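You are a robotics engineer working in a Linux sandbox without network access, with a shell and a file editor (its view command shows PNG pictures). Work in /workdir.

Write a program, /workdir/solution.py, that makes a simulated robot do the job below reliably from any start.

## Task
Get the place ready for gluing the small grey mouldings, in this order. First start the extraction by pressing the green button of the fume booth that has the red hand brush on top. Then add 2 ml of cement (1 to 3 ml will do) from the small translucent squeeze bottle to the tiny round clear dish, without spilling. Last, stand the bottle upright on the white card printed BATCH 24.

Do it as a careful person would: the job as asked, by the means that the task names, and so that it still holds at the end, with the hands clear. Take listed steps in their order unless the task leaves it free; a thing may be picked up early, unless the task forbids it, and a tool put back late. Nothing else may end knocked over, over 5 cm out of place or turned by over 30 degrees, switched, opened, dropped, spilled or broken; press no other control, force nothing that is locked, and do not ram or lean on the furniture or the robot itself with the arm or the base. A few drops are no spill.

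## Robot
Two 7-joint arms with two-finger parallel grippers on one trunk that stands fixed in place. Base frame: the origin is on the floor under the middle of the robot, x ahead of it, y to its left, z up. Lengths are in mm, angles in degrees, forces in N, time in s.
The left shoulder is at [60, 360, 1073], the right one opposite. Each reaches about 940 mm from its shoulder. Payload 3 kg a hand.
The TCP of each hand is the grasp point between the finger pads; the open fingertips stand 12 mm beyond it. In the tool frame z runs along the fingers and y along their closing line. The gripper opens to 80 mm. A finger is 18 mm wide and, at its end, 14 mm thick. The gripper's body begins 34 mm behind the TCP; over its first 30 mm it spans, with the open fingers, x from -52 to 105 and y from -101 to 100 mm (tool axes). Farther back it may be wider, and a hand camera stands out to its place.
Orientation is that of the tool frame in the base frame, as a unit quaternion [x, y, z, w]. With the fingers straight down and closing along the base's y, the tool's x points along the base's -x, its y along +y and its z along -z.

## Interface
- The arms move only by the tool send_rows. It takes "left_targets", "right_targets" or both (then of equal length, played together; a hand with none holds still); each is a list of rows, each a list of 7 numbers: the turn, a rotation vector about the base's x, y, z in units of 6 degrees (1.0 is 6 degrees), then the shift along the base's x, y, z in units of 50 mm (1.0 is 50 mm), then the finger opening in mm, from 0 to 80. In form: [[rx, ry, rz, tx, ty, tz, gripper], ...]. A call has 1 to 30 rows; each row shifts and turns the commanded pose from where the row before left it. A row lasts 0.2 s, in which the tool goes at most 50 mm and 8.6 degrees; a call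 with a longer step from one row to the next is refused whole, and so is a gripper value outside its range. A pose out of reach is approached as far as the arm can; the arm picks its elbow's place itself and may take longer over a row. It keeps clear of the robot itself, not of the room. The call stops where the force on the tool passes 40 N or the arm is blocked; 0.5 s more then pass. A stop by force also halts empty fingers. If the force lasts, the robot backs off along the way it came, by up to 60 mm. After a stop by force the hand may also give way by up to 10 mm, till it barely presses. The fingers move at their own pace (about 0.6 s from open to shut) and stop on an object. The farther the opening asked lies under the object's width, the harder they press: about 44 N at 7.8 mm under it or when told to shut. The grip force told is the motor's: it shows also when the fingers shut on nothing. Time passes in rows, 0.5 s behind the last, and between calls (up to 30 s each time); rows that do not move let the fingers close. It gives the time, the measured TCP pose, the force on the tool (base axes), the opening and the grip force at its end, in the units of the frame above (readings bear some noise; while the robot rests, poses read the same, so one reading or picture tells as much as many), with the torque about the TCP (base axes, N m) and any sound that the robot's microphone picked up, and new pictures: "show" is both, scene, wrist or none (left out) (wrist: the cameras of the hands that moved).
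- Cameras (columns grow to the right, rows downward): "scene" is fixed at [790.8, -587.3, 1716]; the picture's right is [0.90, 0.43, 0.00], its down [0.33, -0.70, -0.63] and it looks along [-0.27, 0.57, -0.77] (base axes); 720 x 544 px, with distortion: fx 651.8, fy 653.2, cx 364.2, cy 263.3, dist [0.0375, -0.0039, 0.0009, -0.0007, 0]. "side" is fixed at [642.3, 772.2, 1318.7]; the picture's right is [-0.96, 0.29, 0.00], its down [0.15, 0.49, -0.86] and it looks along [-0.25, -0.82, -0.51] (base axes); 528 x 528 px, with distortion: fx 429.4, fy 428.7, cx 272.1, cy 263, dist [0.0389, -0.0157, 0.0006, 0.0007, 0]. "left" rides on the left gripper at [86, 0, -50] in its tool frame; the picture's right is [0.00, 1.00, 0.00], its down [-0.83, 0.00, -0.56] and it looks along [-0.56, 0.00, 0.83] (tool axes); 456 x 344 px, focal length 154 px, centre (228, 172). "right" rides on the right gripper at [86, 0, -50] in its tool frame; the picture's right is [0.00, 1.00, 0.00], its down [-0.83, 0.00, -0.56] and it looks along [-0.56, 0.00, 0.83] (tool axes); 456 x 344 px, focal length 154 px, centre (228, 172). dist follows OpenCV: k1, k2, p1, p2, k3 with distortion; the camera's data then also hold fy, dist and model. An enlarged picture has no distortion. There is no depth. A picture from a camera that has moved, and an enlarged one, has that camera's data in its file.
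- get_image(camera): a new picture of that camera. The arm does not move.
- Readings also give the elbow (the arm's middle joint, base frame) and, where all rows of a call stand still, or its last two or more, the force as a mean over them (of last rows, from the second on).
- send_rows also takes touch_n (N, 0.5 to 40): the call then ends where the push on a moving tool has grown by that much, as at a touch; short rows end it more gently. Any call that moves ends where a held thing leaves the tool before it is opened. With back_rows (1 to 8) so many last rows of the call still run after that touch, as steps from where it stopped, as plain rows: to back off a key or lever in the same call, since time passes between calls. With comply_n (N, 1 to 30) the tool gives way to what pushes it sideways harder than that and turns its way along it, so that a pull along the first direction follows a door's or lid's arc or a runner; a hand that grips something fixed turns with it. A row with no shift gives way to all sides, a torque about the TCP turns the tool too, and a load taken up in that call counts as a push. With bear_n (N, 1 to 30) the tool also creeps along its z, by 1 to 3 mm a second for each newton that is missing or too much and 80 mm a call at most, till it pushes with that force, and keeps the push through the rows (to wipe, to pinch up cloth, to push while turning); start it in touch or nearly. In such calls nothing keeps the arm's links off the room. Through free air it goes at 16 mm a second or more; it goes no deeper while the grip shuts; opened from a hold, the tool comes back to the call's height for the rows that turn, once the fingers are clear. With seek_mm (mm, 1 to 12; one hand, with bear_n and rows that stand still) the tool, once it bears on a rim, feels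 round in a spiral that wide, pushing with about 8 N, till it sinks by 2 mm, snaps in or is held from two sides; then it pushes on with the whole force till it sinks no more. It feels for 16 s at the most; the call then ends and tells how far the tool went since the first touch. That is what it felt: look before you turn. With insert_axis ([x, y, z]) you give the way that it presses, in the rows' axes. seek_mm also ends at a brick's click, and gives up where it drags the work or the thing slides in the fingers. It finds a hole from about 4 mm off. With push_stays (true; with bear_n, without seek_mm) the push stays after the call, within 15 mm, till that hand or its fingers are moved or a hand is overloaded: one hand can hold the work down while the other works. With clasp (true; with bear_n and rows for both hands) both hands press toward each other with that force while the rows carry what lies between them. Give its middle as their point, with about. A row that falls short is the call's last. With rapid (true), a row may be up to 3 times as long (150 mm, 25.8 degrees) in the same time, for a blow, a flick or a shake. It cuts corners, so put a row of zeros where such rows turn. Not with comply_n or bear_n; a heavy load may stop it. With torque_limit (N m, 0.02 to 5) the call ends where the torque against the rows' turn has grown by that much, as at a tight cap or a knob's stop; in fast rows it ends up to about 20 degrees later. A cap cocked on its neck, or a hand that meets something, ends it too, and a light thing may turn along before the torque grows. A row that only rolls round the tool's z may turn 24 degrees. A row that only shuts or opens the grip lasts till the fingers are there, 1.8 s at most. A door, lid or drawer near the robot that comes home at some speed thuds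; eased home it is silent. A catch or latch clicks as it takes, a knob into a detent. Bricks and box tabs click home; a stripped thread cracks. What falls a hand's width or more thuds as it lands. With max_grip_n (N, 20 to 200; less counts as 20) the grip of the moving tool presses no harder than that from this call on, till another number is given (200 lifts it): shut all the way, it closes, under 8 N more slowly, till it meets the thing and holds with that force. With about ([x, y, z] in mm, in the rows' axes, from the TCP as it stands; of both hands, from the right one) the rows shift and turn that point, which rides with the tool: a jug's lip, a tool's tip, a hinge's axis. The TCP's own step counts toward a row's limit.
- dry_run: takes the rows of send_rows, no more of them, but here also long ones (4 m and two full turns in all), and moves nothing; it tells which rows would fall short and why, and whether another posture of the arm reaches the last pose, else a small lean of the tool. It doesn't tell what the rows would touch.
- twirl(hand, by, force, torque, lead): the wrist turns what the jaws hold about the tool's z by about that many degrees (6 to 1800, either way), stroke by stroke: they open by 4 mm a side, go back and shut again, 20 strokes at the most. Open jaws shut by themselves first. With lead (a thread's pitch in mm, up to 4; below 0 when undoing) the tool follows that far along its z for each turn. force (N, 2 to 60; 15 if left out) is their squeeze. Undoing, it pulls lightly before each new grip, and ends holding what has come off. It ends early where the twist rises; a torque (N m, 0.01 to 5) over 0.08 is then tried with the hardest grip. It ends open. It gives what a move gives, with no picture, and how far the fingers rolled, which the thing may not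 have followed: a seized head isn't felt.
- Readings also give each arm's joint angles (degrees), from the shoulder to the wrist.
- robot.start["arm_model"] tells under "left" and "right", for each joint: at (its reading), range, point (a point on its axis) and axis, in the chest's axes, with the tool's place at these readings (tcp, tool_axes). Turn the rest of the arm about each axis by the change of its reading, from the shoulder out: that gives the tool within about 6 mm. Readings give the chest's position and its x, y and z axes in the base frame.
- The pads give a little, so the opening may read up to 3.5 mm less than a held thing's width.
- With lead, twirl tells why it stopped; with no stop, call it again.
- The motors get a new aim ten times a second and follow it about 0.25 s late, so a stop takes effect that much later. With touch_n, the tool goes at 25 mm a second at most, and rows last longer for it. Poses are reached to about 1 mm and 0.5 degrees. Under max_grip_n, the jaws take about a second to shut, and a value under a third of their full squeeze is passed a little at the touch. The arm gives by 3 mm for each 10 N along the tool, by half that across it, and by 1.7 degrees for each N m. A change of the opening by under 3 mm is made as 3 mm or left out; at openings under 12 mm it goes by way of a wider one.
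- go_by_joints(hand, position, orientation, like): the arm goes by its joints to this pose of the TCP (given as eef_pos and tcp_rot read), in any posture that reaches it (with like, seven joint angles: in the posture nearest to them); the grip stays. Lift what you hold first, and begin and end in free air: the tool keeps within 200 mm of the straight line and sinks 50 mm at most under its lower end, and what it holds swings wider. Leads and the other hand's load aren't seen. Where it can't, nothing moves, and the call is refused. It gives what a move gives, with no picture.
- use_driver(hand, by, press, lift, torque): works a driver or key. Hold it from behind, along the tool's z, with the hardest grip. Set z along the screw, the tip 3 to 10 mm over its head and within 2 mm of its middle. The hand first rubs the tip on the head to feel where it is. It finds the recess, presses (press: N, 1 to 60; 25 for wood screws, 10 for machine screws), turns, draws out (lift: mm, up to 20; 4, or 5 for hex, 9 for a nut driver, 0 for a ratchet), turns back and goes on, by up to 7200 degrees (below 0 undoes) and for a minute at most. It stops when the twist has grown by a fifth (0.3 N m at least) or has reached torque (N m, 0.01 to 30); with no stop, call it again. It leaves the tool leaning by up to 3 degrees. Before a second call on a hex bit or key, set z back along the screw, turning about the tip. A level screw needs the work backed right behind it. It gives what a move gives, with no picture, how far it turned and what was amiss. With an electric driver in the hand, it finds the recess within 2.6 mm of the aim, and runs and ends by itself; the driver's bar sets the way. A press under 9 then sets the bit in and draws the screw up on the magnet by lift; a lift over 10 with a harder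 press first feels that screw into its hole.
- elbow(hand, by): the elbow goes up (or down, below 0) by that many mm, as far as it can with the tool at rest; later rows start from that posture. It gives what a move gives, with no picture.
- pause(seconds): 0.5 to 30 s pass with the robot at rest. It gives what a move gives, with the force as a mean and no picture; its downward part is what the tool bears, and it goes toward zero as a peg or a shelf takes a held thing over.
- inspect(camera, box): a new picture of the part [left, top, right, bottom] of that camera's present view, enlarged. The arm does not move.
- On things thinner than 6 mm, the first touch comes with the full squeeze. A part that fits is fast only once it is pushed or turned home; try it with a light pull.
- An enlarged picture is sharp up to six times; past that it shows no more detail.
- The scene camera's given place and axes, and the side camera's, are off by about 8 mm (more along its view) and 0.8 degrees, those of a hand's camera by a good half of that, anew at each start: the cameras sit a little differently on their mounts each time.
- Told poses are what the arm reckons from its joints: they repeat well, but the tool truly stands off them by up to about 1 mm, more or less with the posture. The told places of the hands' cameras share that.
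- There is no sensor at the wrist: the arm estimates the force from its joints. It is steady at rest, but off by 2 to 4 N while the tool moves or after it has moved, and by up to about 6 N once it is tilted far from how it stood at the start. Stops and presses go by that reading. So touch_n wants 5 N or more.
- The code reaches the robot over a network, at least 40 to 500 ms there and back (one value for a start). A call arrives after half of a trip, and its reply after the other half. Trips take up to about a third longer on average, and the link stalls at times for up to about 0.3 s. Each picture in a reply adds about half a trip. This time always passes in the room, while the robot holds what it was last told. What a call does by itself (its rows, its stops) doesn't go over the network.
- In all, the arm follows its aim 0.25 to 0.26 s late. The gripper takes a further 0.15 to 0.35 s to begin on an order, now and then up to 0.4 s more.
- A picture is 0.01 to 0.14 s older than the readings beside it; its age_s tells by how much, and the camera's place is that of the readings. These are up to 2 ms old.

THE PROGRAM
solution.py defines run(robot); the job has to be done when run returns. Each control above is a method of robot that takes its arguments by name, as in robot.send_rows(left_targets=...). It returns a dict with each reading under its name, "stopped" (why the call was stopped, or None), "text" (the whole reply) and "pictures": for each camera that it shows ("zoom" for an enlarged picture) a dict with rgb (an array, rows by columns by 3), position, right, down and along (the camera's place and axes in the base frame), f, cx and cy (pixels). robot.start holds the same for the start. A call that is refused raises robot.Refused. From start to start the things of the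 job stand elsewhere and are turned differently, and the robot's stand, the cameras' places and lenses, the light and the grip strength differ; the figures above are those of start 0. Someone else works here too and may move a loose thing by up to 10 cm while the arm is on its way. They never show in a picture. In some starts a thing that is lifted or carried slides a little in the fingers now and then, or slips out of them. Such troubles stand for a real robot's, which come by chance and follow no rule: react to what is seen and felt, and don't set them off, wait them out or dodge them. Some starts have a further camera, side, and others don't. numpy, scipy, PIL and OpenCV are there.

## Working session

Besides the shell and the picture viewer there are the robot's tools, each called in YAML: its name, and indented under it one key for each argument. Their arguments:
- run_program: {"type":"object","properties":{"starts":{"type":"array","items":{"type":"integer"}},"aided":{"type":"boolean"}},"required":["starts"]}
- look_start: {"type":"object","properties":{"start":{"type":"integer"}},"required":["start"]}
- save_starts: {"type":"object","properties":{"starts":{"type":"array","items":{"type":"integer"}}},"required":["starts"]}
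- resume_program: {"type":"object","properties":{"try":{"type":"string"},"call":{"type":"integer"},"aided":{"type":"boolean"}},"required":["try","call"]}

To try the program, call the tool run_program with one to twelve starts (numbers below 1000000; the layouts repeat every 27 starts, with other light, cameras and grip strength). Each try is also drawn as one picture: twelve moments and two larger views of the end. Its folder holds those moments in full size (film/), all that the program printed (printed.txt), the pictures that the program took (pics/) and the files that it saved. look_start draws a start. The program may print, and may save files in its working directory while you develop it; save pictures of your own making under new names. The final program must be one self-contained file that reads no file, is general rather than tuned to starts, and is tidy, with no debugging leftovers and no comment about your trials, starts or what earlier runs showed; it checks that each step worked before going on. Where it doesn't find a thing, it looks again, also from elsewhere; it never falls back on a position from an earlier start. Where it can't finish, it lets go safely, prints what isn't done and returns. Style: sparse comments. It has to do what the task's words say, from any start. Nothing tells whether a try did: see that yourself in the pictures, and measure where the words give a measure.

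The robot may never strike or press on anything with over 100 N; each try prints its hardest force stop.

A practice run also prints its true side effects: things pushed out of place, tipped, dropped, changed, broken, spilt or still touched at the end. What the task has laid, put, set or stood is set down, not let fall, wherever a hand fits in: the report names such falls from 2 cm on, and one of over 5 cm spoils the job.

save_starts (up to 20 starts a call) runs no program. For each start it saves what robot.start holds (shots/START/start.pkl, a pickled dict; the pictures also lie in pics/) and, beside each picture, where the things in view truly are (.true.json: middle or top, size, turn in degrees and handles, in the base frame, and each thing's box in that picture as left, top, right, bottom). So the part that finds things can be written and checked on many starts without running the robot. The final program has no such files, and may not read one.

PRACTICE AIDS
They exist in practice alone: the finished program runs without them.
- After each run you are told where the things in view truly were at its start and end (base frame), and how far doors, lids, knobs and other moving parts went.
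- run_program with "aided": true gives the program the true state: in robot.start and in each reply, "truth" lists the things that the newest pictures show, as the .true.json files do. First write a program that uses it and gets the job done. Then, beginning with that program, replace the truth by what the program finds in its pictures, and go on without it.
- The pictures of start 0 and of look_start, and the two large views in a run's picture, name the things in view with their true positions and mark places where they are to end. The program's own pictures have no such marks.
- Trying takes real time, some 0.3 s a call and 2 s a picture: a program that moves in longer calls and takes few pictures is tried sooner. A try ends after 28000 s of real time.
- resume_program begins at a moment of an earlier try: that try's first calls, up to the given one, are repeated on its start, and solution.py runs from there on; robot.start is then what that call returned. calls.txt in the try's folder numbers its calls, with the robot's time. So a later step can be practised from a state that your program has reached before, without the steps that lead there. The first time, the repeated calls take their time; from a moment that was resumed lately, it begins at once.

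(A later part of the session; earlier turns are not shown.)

run_program:
  starts: [327,330,331,332,352,365,374,353]

```text
start 327: the program ran to its end; ended at 249 s after 148 calls; force stops 0; side effects: none; picture: runs/070_start327/film.png
truly, at the start (base frame, mm): green start button of the left fume booth middle [894.0, -213.0, 898.0], slid to -0.0 (shut 0.0, open 4.0); squeeze bottle of plastic cement middle [632.0, 341.0, 791.0], turned -170.0 degrees; clear cement dish middle [745.0, 388.0, 753.0], turned -38.0 degrees; batch card middle [408.0, 274.0, 751.0], turned 162.0 degrees; red stop button of the left fume booth middle [894.0, -219.0, 985.0], slid to -0.0 (shut 0.0, open 4.0); big blue parts bin middle [689.0, -307.0, 790.0], turned -95.0 degrees; cone peg middle [636.0, 204.0, 752.0], turned 150.0 degrees; cone peg middle [644.0, 187.0, 752.0], turned -30.0 degrees; cone peg middle [636.0, 173.0, 752.0], turned 70.0 degrees; cone peg middle [656.0, 220.0, 752.0], turned -70.0 degrees; cone peg middle [652.0, 201.0, 752.0], turned 160.0 degrees; cone peg middle [657.0, 181.0, 752.0], turned 25.0 degrees; cone peg middle [665.0, 195.0, 752.0], turned -10.0 degrees; cone peg middle [670.0, 221.0, 752.0], turned 10.0 degrees; cone peg middle [659.0, 163.0, 752.0], turned -140.0 degrees; cone peg middle [682.0, 208.0, 752.0], turned -120.0 degrees
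truly, at the end (base frame, mm): green start button of the left fume booth middle [894.0, -213.0, 898.0], slid to -0.0 (shut 0.0, open 4.0); squeeze bottle of plastic cement middle [407.0, 273.0, 794.0], turned -127.0 degrees; clear cement dish middle [746.0, 388.0, 753.0], turned -38.0 degrees; batch card middle [408.0, 274.0, 751.0], turned 162.0 degrees
truly, parts that move: green start button of the left fume booth slides from 0 (shut) to 4 (open) mm: -0 at the start, -0 to 3.8 on the way, -0 at the end; red stop button of the left fume booth slides from 0 (shut) to 4 (open) mm: -0 at the start, -0 to -0 on the way, -0 at the end; fan speed knob of the left fume booth turns from 0 (shut) to 120 (open) degrees: 0 at the start, 0 to 0 on the way, 0 at the end
survey| 45 b 0.55 [635.2 339.3] | 50 c 0.76 [410.7 272.8] | 57 d 0.56 [744.9 386.1] | 62 b 0.53 [632.1 339.9] | 65 b 0.47 [631.2 340.6] | FILL 23.6| .20.1 ...80 d 0.38 [745.5 388.3] | 
DOSE h30 l8 L None| (6.4) 20.6 (10.0) 20.6 (12.9) .>20.8 (13.0) .>20.6 given 0.93/0.93| .notouch 0.4| .132 b 0.43 [630.9 340.1] | 138 b 0.43 [631.1 339.8] | FILL lost 1.22| 140 b 0.45 [631.1 339.8] | .20.2 ....155 d 0.51 [745.8 388.3] | 
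DOSE h45 l4 L None| (6.5) 20.4 (10.7) 21.0 (12.2) .>20.8 given 1.59/1.45| ..touch 0.8| .199 b 0.47 [630.3 338.1] | 204 b 0.46 [630.1 338.2] | FILL lost 2.27| 206 b 0.44 [629.9 337.5] | .20.8 .......226 c 0.62 [408.1 272.7] | ..touch 0.5| .239 b 0.40 [407.1 272. ] | 244 b 0.40 [407.3 272.1] | FILL lost 1.38| Done: the extraction is on, about 1.9 ml were added, and the bottle stands on the card.

start 330: the program ran to its end; ended at 202 s after 128 calls; force stops 0; side effects: none; picture: runs/070_start330/film.png
truly, at the start (base frame, mm): green start button of the left fume booth middle [894.0, -363.0, 898.0], slid to -0.0 (shut 0.0, open 4.0); squeeze bottle of plastic cement middle [597.0, 59.0, 791.0], turned 99.0 degrees; clear cement dish middle [785.0, 255.0, 753.0], turned 41.0 degrees; batch card middle [363.0, 234.0, 751.0], turned 28.0 degrees; sheet of paper with paint spots middle [958.0, 255.0, 1060.0], its own corners [[904.0, 306.0, 1060.0], [912.0, 196.0, 1060.0], [1012.0, 203.0, 1060.0], [1004.0, 313.0, 1060.0]], 100% lying open; plain-headed moulding middle [700.0, 127.0, 754.0], turned -65.0 degrees; square yellow-rimmed tray middle [726.0, 463.0, 760.0], turned -87.0 degrees; cone peg middle [656.0, 70.0, 752.0], turned -70.0 degrees; cone peg middle [670.0, 71.0, 752.0], turned 10.0 degrees; cone peg middle [636.0, 54.0, 752.0], turned 150.0 degrees; cone peg middle [652.0, 51.0, 752.0], turned 160.0 degrees; cone peg middle [682.0, 58.0, 752.0], turned -120.0 degrees; cone peg middle [665.0, 45.0, 752.0], turned -10.0 degrees; cone peg middle [644.0, 37.0, 752.0], turned -30.0 degrees; cone peg middle [680.0, 42.0, 752.0], turned 110.0 degrees; cone peg middle [657.0, 31.0, 752.0], turned 25.0 degrees
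truly, at the end (base frame, mm): green start button of the left fume booth middle [894.0, -363.0, 898.0], slid to -0.0 (shut 0.0, open 4.0); squeeze bottle of plastic cement middle [362.0, 235.0, 794.0], turned -52.0 degrees; clear cement dish middle [785.0, 255.0, 753.0], turned 41.0 degrees; batch card middle [363.0, 234.0, 751.0], turned 28.0 degrees
truly, parts that move: green start button of the left fume booth slides from 0 (shut) to 4 (open) mm: -0 at the start, -0 to 4 on the way, -0 at the end; red stop button of the left fume booth slides from 0 (shut) to 4 (open) mm: -0 at the start, -0 to -0 on the way, -0 at the end; fan speed knob of the left fume booth turns from 0 (shut) to 120 (open) degrees: 0 at the start, 0 to 0 on the way, 0 at the end
survey| 41 b 0.59 [596.1  59.6] | 46 c 0.77 [362.7 234.6] | 52 d 0.75 [784.2 254.4] | 59 b 0.46 [595.7  58.3] | 62 b 0.38 [596.2  58.4] | FILL 24.55| .16.6 ..........92 d 0.75 [785.4 254.9] | 
DOSE h-300 l8 L 4.2| (8.9) 16.2 (11.6) .>16.0 L 4.1| (11.6) .>16.9 L None| (11.9) .>16.5 L 5.7| (11.5) .>16.7 L 5.8| (12.0) .>16.3 L 6.5| (12.0) .>16.4 L 6.9| given 1.97/1.69| ........180 c 0.71 [362.4 234.9] | ..notouch -0.7| .192 b 0.41 [362.1 235.7] | 198 b 0.40 [362.  235.4] | FILL lost 2.05| Done: the extraction is on, about 2.0 ml were added, and the bottle stands on the card.

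start 331: the program ran to its end; ended at 210 s after 106 calls; force stops 0; side effects: none; picture: runs/070_start331/film.png
truly, at the start (base frame, mm): green start button of the left fume booth middle [411.0, -783.0, 898.0], slid to -0.0 (shut 0.0, open 4.0); squeeze bottle of plastic cement middle [536.0, -177.0, 791.0], turned -142.0 degrees; clear cement dish middle [388.0, -242.0, 753.0], turned 122.0 degrees; batch card middle [482.0, 11.0, 751.0], turned 17.0 degrees; black-headed moulding middle [385.0, -462.0, 754.0], turned 155.0 degrees; black-headed moulding middle [405.0, -451.0, 754.0], turned 105.0 degrees; black-headed moulding middle [390.0, -478.0, 754.0], turned 65.0 degrees; black-headed moulding middle [425.0, -449.0, 754.0], turned 65.0 degrees; black-headed moulding middle [394.0, -495.0, 754.0], turned 125.0 degrees; black-headed moulding middle [445.0, -455.0, 754.0], turned 15.0 degrees; black-headed moulding middle [393.0, -516.0, 754.0], turned -175.0 degrees; black-headed moulding middle [389.0, -537.0, 754.0], turned 35.0 degrees; black-headed moulding middle [465.0, -470.0, 754.0], turned 115.0 degrees; black-headed moulding middle [410.0, -548.0, 754.0], turned -125.0 degrees; black-headed moulding middle [477.0, -491.0, 754.0], turned -5.0 degrees; black-headed moulding middle [425.0, -548.0, 754.0], turned -105.0 degrees
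truly, at the end (base frame, mm): green start button of the left fume booth middle [411.0, -783.0, 898.0], slid to -0.0 (shut 0.0, open 4.0); squeeze bottle of plastic cement middle [481.0, 13.0, 794.0], turned 127.0 degrees; clear cement dish middle [388.0, -242.0, 753.0], turned 122.0 degrees; batch card middle [482.0, 11.0, 751.0], turned 17.0 degrees; red stop button of the left fume booth middle [407.0, -787.0, 985.0], slid to -0.0 (shut 0.0, open 4.0)
truly, parts that move: green start button of the left fume booth slides from 0 (shut) to 4 (open) mm: -0 at the start, -0 to 4 on the way, -0 at the end; red stop button of the left fume booth slides from 0 (shut) to 4 (open) mm: -0 at the start, -0 to -0 on the way, -0 at the end; fan speed knob of the left fume booth turns from 0 (shut) to 120 (open) degrees: 0 at the start, 0 to 0 on the way, 0 at the end
CAL NO| survey| 62 b 0.61 [ 535.6 -176.9] | 67 c 0.73 [481.8  10.4] | 75 d 0.79 [ 386.8 -242.3] | 81 b 0.62 [ 535.6 -176.5] | 87 b 0.39 [ 536.  -176.9] | FILL 24.45| .19.6 ......112 d 0.80 [ 387.4 -242.3] | 
DOSE h-60 l0 L 4.4| (13.0) .>20.2 L None| (13.2) .>19.0 L None| (12.4) .>19.7 L 5.8| (12.9) .>19.7 L 6.7| given 1.68/1.63| .....184 c 0.60 [481.6  11.5] | ..touch 0.1| .199 b 0.40 [481.6  12.6] | 205 b 0.39 [481.5  12.4] | FILL lost 1.15| Done: the extraction is on, about 1.7 ml were added, and the bottle stands on the card.

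start 332: the program ran to its end; ended at 171 s after 113 calls; force stops 0; side effects: none; picture: runs/070_start332/film.png
truly, at the start (base frame, mm): green start button of the left fume booth middle [894.0, -263.0, 898.0], slid to -0.0 (shut 0.0, open 4.0); squeeze bottle of plastic cement middle [609.0, 203.0, 791.0], turned 43.0 degrees; clear cement dish middle [810.0, 221.0, 753.0], turned 3.0 degrees; batch card middle [415.0, 310.0, 751.0], turned 154.0 degrees; sheet of paper with paint spots middle [958.0, 355.0, 1060.0], its own corners [[904.0, 406.0, 1060.0], [912.0, 296.0, 1060.0], [1012.0, 303.0, 1060.0], [1004.0, 413.0, 1060.0]], 100% lying open; plain-headed moulding middle [700.0, 227.0, 754.0], turned -65.0 degrees; cone peg middle [656.0, 170.0, 752.0], turned -70.0 degrees; cone peg middle [670.0, 171.0, 752.0], turned 10.0 degrees; cone peg middle [636.0, 154.0, 752.0], turned 150.0 degrees; cone peg middle [652.0, 151.0, 752.0], turned 160.0 degrees; cone peg middle [682.0, 158.0, 752.0], turned -120.0 degrees; cone peg middle [665.0, 145.0, 752.0], turned -10.0 degrees; cone peg middle [644.0, 137.0, 752.0], turned -30.0 degrees; cone peg middle [657.0, 131.0, 752.0], turned 25.0 degrees; cone peg middle [636.0, 123.0, 752.0], turned 70.0 degrees; cone peg middle [659.0, 113.0, 752.0], turned -140.0 degrees
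truly, at the end (base frame, mm): green start button of the left fume booth middle [894.0, -263.0, 898.0], slid to -0.0 (shut 0.0, open 4.0); squeeze bottle of plastic cement middle [413.0, 311.0, 794.0], turned -2.0 degrees; clear cement dish middle [810.0, 221.0, 753.0], turned 3.0 degrees; batch card middle [415.0, 310.0, 751.0], turned 154.0 degrees
truly, parts that move: green start button of the left fume booth slides from 0 (shut) to 4 (open) mm: -0 at the start, -0 to 3.6 on the way, -0 at the end; red stop button of the left fume booth slides from 0 (shut) to 4 (open) mm: -0 at the start, -0 to -0 on the way, -0 at the end; fan speed knob of the left fume booth turns from 0 (shut) to 120 (open) degrees: 0 at the start, 0 to 0 on the way, 0 at the end; thumb key of the lighter slides from 0 (shut) to 5 (open) mm: -0 at the start, -0 to -0 on the way, -0 at the end
survey| 40 b 0.51 [610.6 204.3] | 44 c 0.67 [417.2 310.7] | 52 d 0.71 [808.4 222.1] | 57 b 0.46 [607.2 203.8] | 60 b 0.33 [607.8 203.8] | FILL 24.25| .18.9 ......79 d 0.64 [809.5 222.1] | 
DOSE h-90 l4 L 3.7| (9.6) 18.1 (9.6) 17.6 (12.2) .>18.1 L None| (12.4) .>18.1 L None| (12.9) .>18.1 L 5.4| (12.5) .>17.8 L 6.1| given 1.75/1.33| ........150 c 0.51 [414.4 311.1] | ..touch -0.5| .162 b 0.33 [412.5 312.7] | 167 b 0.35 [412.8 312.7] | FILL lost 1.15| Done: the extraction is on, about 1.8 ml were added, and the bottle stands on the card.

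start 352: the program ran to its end; ended at 339 s after 231 calls; force stops 0; side effects: none; picture: runs/070_start352/film.png
truly, at the start (base frame, mm): green start button of the left fume booth middle [844.0, -213.0, 898.0], slid to -0.0 (shut 0.0, open 4.0); squeeze bottle of plastic cement middle [570.0, 122.0, 791.0], turned -160.0 degrees; clear cement dish middle [685.0, 395.0, 753.0], turned 120.0 degrees; batch card middle [362.0, 191.0, 751.0], turned 153.0 degrees; red stop button of the left fume booth middle [844.0, -219.0, 985.0], slid to -0.0 (shut 0.0, open 4.0); plain-headed moulding middle [650.0, 277.0, 754.0], turned -65.0 degrees; small moulding middle [674.0, 333.0, 752.0], turned -40.0 degrees; cone peg middle [606.0, 220.0, 752.0], turned -70.0 degrees; cone peg middle [586.0, 204.0, 752.0], turned 150.0 degrees; cone peg middle [620.0, 221.0, 752.0], turned 10.0 degrees; cone peg middle [602.0, 201.0, 752.0], turned 160.0 degrees; big blue parts bin middle [639.0, -307.0, 790.0], turned -95.0 degrees; cone peg middle [632.0, 208.0, 752.0], turned -120.0 degrees; cone peg middle [594.0, 187.0, 752.0], turned -30.0 degrees; cone peg middle [615.0, 195.0, 752.0], turned -10.0 degrees; cone peg middle [630.0, 192.0, 752.0], turned 110.0 degrees
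truly, at the end (base frame, mm): green start button of the left fume booth middle [844.0, -213.0, 898.0], slid to -0.0 (shut 0.0, open 4.0); squeeze bottle of plastic cement middle [361.0, 191.0, 794.0], turned 32.0 degrees; clear cement dish middle [686.0, 395.0, 753.0], turned 119.0 degrees; batch card middle [362.0, 191.0, 751.0], turned 153.0 degrees
truly, parts that move: green start button of the left fume booth slides from 0 (shut) to 4 (open) mm: -0 at the start, -0 to 3.7 on the way, -0 at the end; red stop button of the left fume booth slides from 0 (shut) to 4 (open) mm: -0 at the start, -0 to -0 on the way, -0 at the end; fan speed knob of the left fume booth turns from 0 (shut) to 120 (open) degrees: 0 at the start, 0 to 0 on the way, 0 at the end
survey| 40 b 0.46 [569.9 122. ] | 44 c 0.66 [362.  190.7] | 49 d 0.52 [684.6 395.7] | 56 b 0.45 [569.8 122.2] | 64 b 0.31 [571.  122.9] | FILL 24.25| .16.2 h17.6 p66 [-50.6  -0.3  23.6]|ASIDE| touch 0.2| .78 b 0.32 [571.1 122.4] | 80 b 0.36 [571.5 122. ] | .16.6 ........106 d 0.35 [685.2 395.9] | 
DOSE h-330 l4 L None| (8.5) 15.5 (10.7) 16.1 (13.6) .>16.3 (13.9) .>16.4 (13.4) .>15.9 (13.1) .>15.9 (13.4) .>16.0 given 0.79/0.79| ......touch 0.5| .188 b 0.39 [572.4 121.8] | 193 b 0.38 [572.8 121.9] | FILL lost 1.07| 195 b 0.41 [572.5 121.9] | .16.2 .......213 d 0.49 [685.3 395.8] | 
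DOSE h45 l4 L None| (8.0) 16.0 (10.6) 15.6 (13.6) .>16.1 (14.1) .>16.4 (13.2) .>16.1 (13.7) .>16.0 (13.5) .>16.5 given 1.71/1.57| .....touch 0.6| .294 b 0.42 [572.9 123. ] | 299 b 0.41 [573.1 122.8] | FILL lost 2.12| 300 b 0.41 [572.9 123.3] | .16.1 ........320 c 0.58 [361.3 191.7] | ..touch 0.7| .331 b 0.39 [360.5 191.3] | 336 b 0.37 [360.3 191.6] | FILL lost 2.12| Done: the extraction is on, about 1.9 ml were added, and the bottle stands on the card.

start 365: the program ran to its end; ended at 287 s after 190 calls; force stops 0; side effects: none; picture: runs/070_start365/film.png
truly, at the start (base frame, mm): green start button of the left fume booth middle [844.0, -163.0, 898.0], slid to -0.0 (shut 0.0, open 4.0); squeeze bottle of plastic cement middle [585.0, 164.0, 791.0], turned 124.0 degrees; clear cement dish middle [649.0, 461.0, 753.0], turned 143.0 degrees; batch card middle [388.0, 247.0, 751.0], turned 77.0 degrees; cone peg middle [606.0, 270.0, 752.0], turned -70.0 degrees; plain-headed moulding middle [650.0, 327.0, 754.0], turned -65.0 degrees; cone peg middle [586.0, 254.0, 752.0], turned 150.0 degrees; cone peg middle [620.0, 271.0, 752.0], turned 10.0 degrees; cone peg middle [602.0, 251.0, 752.0], turned 160.0 degrees; cone peg middle [632.0, 258.0, 752.0], turned -120.0 degrees; cone peg middle [594.0, 237.0, 752.0], turned -30.0 degrees; cone peg middle [615.0, 245.0, 752.0], turned -10.0 degrees; cone peg middle [586.0, 223.0, 752.0], turned 70.0 degrees; cone peg middle [630.0, 242.0, 752.0], turned 110.0 degrees; cone peg middle [607.0, 231.0, 752.0], turned 25.0 degrees; cone peg middle [609.0, 213.0, 752.0], turned -140.0 degrees
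truly, at the end (base frame, mm): green start button of the left fume booth middle [844.0, -163.0, 898.0], slid to -0.0 (shut 0.0, open 4.0); squeeze bottle of plastic cement middle [389.0, 248.0, 794.0], turned 38.0 degrees; clear cement dish middle [649.0, 461.0, 753.0], turned 143.0 degrees; batch card middle [388.0, 247.0, 751.0], turned 77.0 degrees
truly, parts that move: green start button of the left fume booth slides from 0 (shut) to 4 (open) mm: -0 at the start, -0 to 3.6 on the way, -0 at the end; red stop button of the left fume booth slides from 0 (shut) to 4 (open) mm: -0 at the start, -0 to -0 on the way, -0 at the end; fan speed knob of the left fume booth turns from 0 (shut) to 120 (open) degrees: 0 at the start, 0 to 0 on the way, 0 at the end
survey| 39 b 0.50 [585.9 164.2] | 42 c 0.74 [389.4 246.5] | 49 d 0.51 [649.8 460.9] | 55 b 0.37 [586.8 164.9] | 60 b 0.31 [584.8 165.5] | FILL 24.25| .18.3 .h18.7 p65 [-50.5   0.9  25.7]|ASIDE| touch 3.6| h3.2 p66 [-53.7   0.9  26. ]|77 b 0.34 [591.2 205.6] | 80 b 0.33 [591.1 205.7] | .19.5 ......104 d 0.28 [648.9 462. ] | 
DOSE h-330 l0 L None| (10.5) 19.4 (10.4) 19.5 (12.8) .>19.4 (13.1) .>19.8 given 0.80/0.80| .....notouch 0.2| .164 b 0.34 [591.8 206.2] | 169 b 0.32 [591.7 206.4] | FILL lost 1.15| 170 b 0.35 [591.7 205.9] | .19.7 ........197 d 0.23 [648.9 461.9] | 
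DOSE h-330 l0 L None| (9.8) 20.0 (12.3) .>19.8 given 1.42/1.25| .....notouch 0.2| .245 b 0.32 [592.2 206.1] | 250 b 0.31 [592.3 206. ] | FILL lost 1.60| 251 b 0.32 [592.3 206.2] | .19.7 .......267 c 0.59 [388.6 248. ] | ..touch 0.5| .278 b 0.33 [389.  249.4] | 282 b 0.31 [388.9 249.6] | FILL lost 1.67| Done: the extraction is on, about 1.5 ml were added, and the bottle stands on the card.

start 374: the program ran to its end; ended at 296 s after 169 calls; force stops 0; side effects: none; picture: runs/070_start374/film.png
truly, at the start (base frame, mm): green start button of the left fume booth middle [894.0, -213.0, 898.0], slid to -0.0 (shut 0.0, open 4.0); squeeze bottle of plastic cement middle [550.0, 242.0, 791.0], turned 56.0 degrees; clear cement dish middle [753.0, 345.0, 753.0], turned 5.0 degrees; batch card middle [492.0, 436.0, 751.0], turned -119.0 degrees; red stop button of the left fume booth middle [894.0, -219.0, 985.0], slid to -0.0 (shut 0.0, open 4.0); big blue parts bin middle [689.0, -307.0, 790.0], turned -95.0 degrees; black-headed moulding middle [649.0, -5.0, 754.0], turned -160.0 degrees; black-headed moulding middle [678.0, -21.0, 754.0], turned 170.0 degrees; black-headed moulding middle [692.0, -37.0, 754.0], turned -130.0 degrees; black-headed moulding middle [704.0, -55.0, 754.0], turned 80.0 degrees; cone peg middle [636.0, 204.0, 752.0], turned 150.0 degrees; cone peg middle [656.0, 220.0, 752.0], turned -70.0 degrees; black-headed moulding middle [655.0, 17.0, 754.0], turned 150.0 degrees; plain-headed moulding middle [700.0, 277.0, 754.0], turned -65.0 degrees; cone peg middle [652.0, 201.0, 752.0], turned 160.0 degrees; cone peg middle [670.0, 221.0, 752.0], turned 10.0 degrees
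truly, at the end (base frame, mm): green start button of the left fume booth middle [894.0, -213.0, 898.0], slid to -0.0 (shut 0.0, open 4.0); squeeze bottle of plastic cement middle [493.0, 438.0, 794.0], turned -56.0 degrees; clear cement dish middle [753.0, 345.0, 753.0], turned 4.0 degrees; batch card middle [492.0, 436.0, 751.0], turned -119.0 degrees
truly, parts that move: green start button of the left fume booth slides from 0 (shut) to 4 (open) mm: -0 at the start, -0 to 3.6 on the way, -0 at the end; red stop button of the left fume booth slides from 0 (shut) to 4 (open) mm: -0 at the start, -0 to -0 on the way, -0 at the end; fan speed knob of the left fume booth turns from 0 (shut) to 120 (open) degrees: 0 at the start, 0 to 0 on the way, 0 at the end
survey| 44 b 0.55 [550.4 243. ] | 48 c 0.67 [493.  436.1] d6| 55 d 0.65 [752.5 345.4] | 61 b 0.43 [550.2 242.2] | 65 b 0.34 [549.6 242.2] | FILL 24.2| .17.3 .......94 d 0.31 [753.3 343.9] | 
DOSE h-285 l4 L None| (11.4) .>18.0 (11.6) .>18.0 given 0.78/0.78| .j+2.2 .j+2.8 .notouch 0.2| .151 b 0.34 [548.7 242.2] | 156 b 0.34 [548.6 242.3] | FILL lost 1.15| 158 b 0.38 [548.4 242.2] | .18.5 .......186 d 0.60 [753.4 344.6] | 
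DOSE h-285 l0 L None| (11.1) .>18.0 (11.6) .>18.0 given 1.76/1.58| j-0.0 ....touch -0.4| .245 b 0.36 [548.7 241.7] | 250 b 0.37 [548.7 242. ] | FILL lost 2.35| 252 b 0.38 [548.7 241.9] | .17.7 .....273 c 0.63 [491.9 437.2] | ..notouch 0.1| .287 b 0.39 [493.  438.1] | 292 b 0.40 [493.1 437.7] | FILL lost 1.82| Done: the extraction is on, about 2.1 ml were added, and the bottle stands on the card.

start 353: the program ran to its end; ended at 181 s after 98 calls; force stops 0; side effects: none; picture: runs/070_start353/film.png
truly, at the start (base frame, mm): green start button of the left fume booth middle [844.0, -213.0, 898.0], slid to -0.0 (shut 0.0, open 4.0); squeeze bottle of plastic cement middle [562.0, 254.0, 791.0], turned 67.0 degrees; clear cement dish middle [473.0, 316.0, 753.0], turned -9.0 degrees; batch card middle [364.0, 299.0, 751.0], turned 97.0 degrees; red stop button of the left fume booth middle [844.0, -219.0, 985.0], slid to -0.0 (shut 0.0, open 4.0); big blue parts bin middle [639.0, -307.0, 790.0], turned -95.0 degrees; small moulding middle [661.0, 351.0, 752.0], turned -90.0 degrees; fan speed knob of the left fume booth middle [841.0, -219.0, 820.0], turned to 0.0 degrees (shut 0.0, open 120.0); plain-headed moulding middle [650.0, 277.0, 754.0], turned -65.0 degrees; small moulding middle [674.0, 333.0, 752.0], turned -40.0 degrees; cone peg middle [606.0, 220.0, 752.0], turned -70.0 degrees; cone peg middle [620.0, 221.0, 752.0], turned 10.0 degrees; cone peg middle [586.0, 204.0, 752.0], turned 150.0 degrees; cone peg middle [602.0, 201.0, 752.0], turned 160.0 degrees; cone peg middle [632.0, 208.0, 752.0], turned -120.0 degrees; cone peg middle [615.0, 195.0, 752.0], turned -10.0 degrees
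truly, at the end (base frame, mm): green start button of the left fume booth middle [844.0, -213.0, 898.0], slid to -0.0 (shut 0.0, open 4.0); squeeze bottle of plastic cement middle [364.0, 298.0, 794.0], turned 52.0 degrees; clear cement dish middle [473.0, 316.0, 753.0], turned -9.0 degrees; batch card middle [364.0, 299.0, 751.0], turned 97.0 degrees
truly, parts that move: green start button of the left fume booth slides from 0 (shut) to 4 (open) mm: -0 at the start, -0 to 3.6 on the way, -0 at the end; red stop button of the left fume booth slides from 0 (shut) to 4 (open) mm: -0 at the start, -0 to -0 on the way, -0 at the end; fan speed knob of the left fume booth turns from 0 (shut) to 120 (open) degrees: 0 at the start, 0 to 0 on the way, 0 at the end
survey| 48 b 0.43 [561.4 254.3] | 52 c 0.71 [363. 300.] | 58 d 0.75 [472.4 316.6] | 63 b 0.56 [561.4 254.8] | 68 b 0.37 [561.1 251.4] | FILL 24.05| .17.6 ......94 d 0.76 [472.3 315.3] | 
DOSE h-105 l0 L 4.4| (11.6) .>20.2 L None| (10.8) .>20.8 L 5.5| (10.9) .>20.2 L 6.1| (11.1) .>20.6 L 7.2| given 2.04/2.24| ...156 c 0.59 [363.8 298.3] | ..touch 0.8| .171 b 0.38 [362.9 297.1] | 176 b 0.37 [362.9 297.6] | FILL lost 1.52| Done: the extraction is on, about 2.0 ml were added, and the bottle stands on the card.
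```

View /workdir/runs/070_start327/film.png

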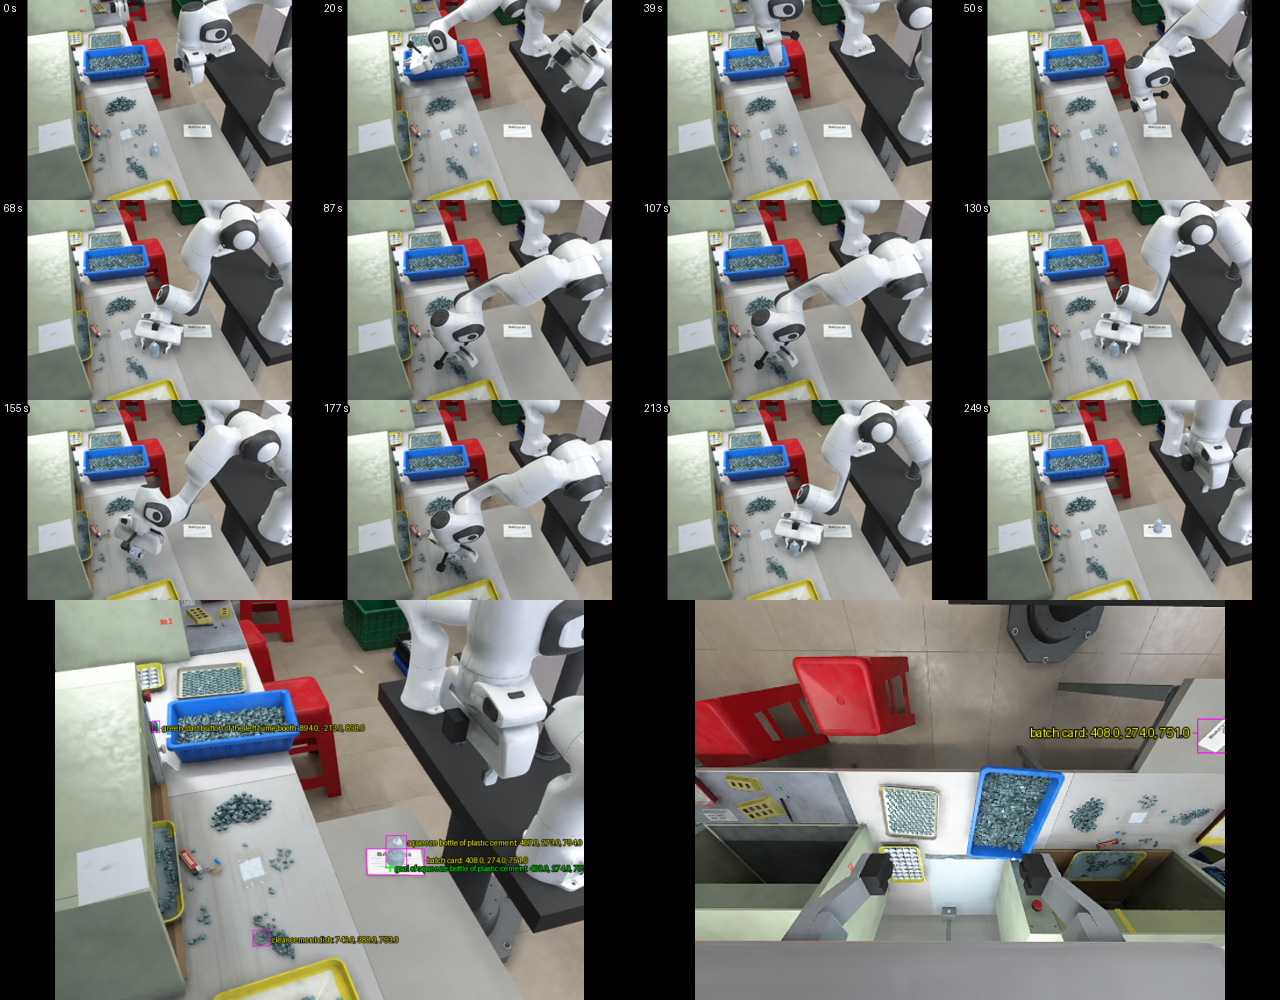

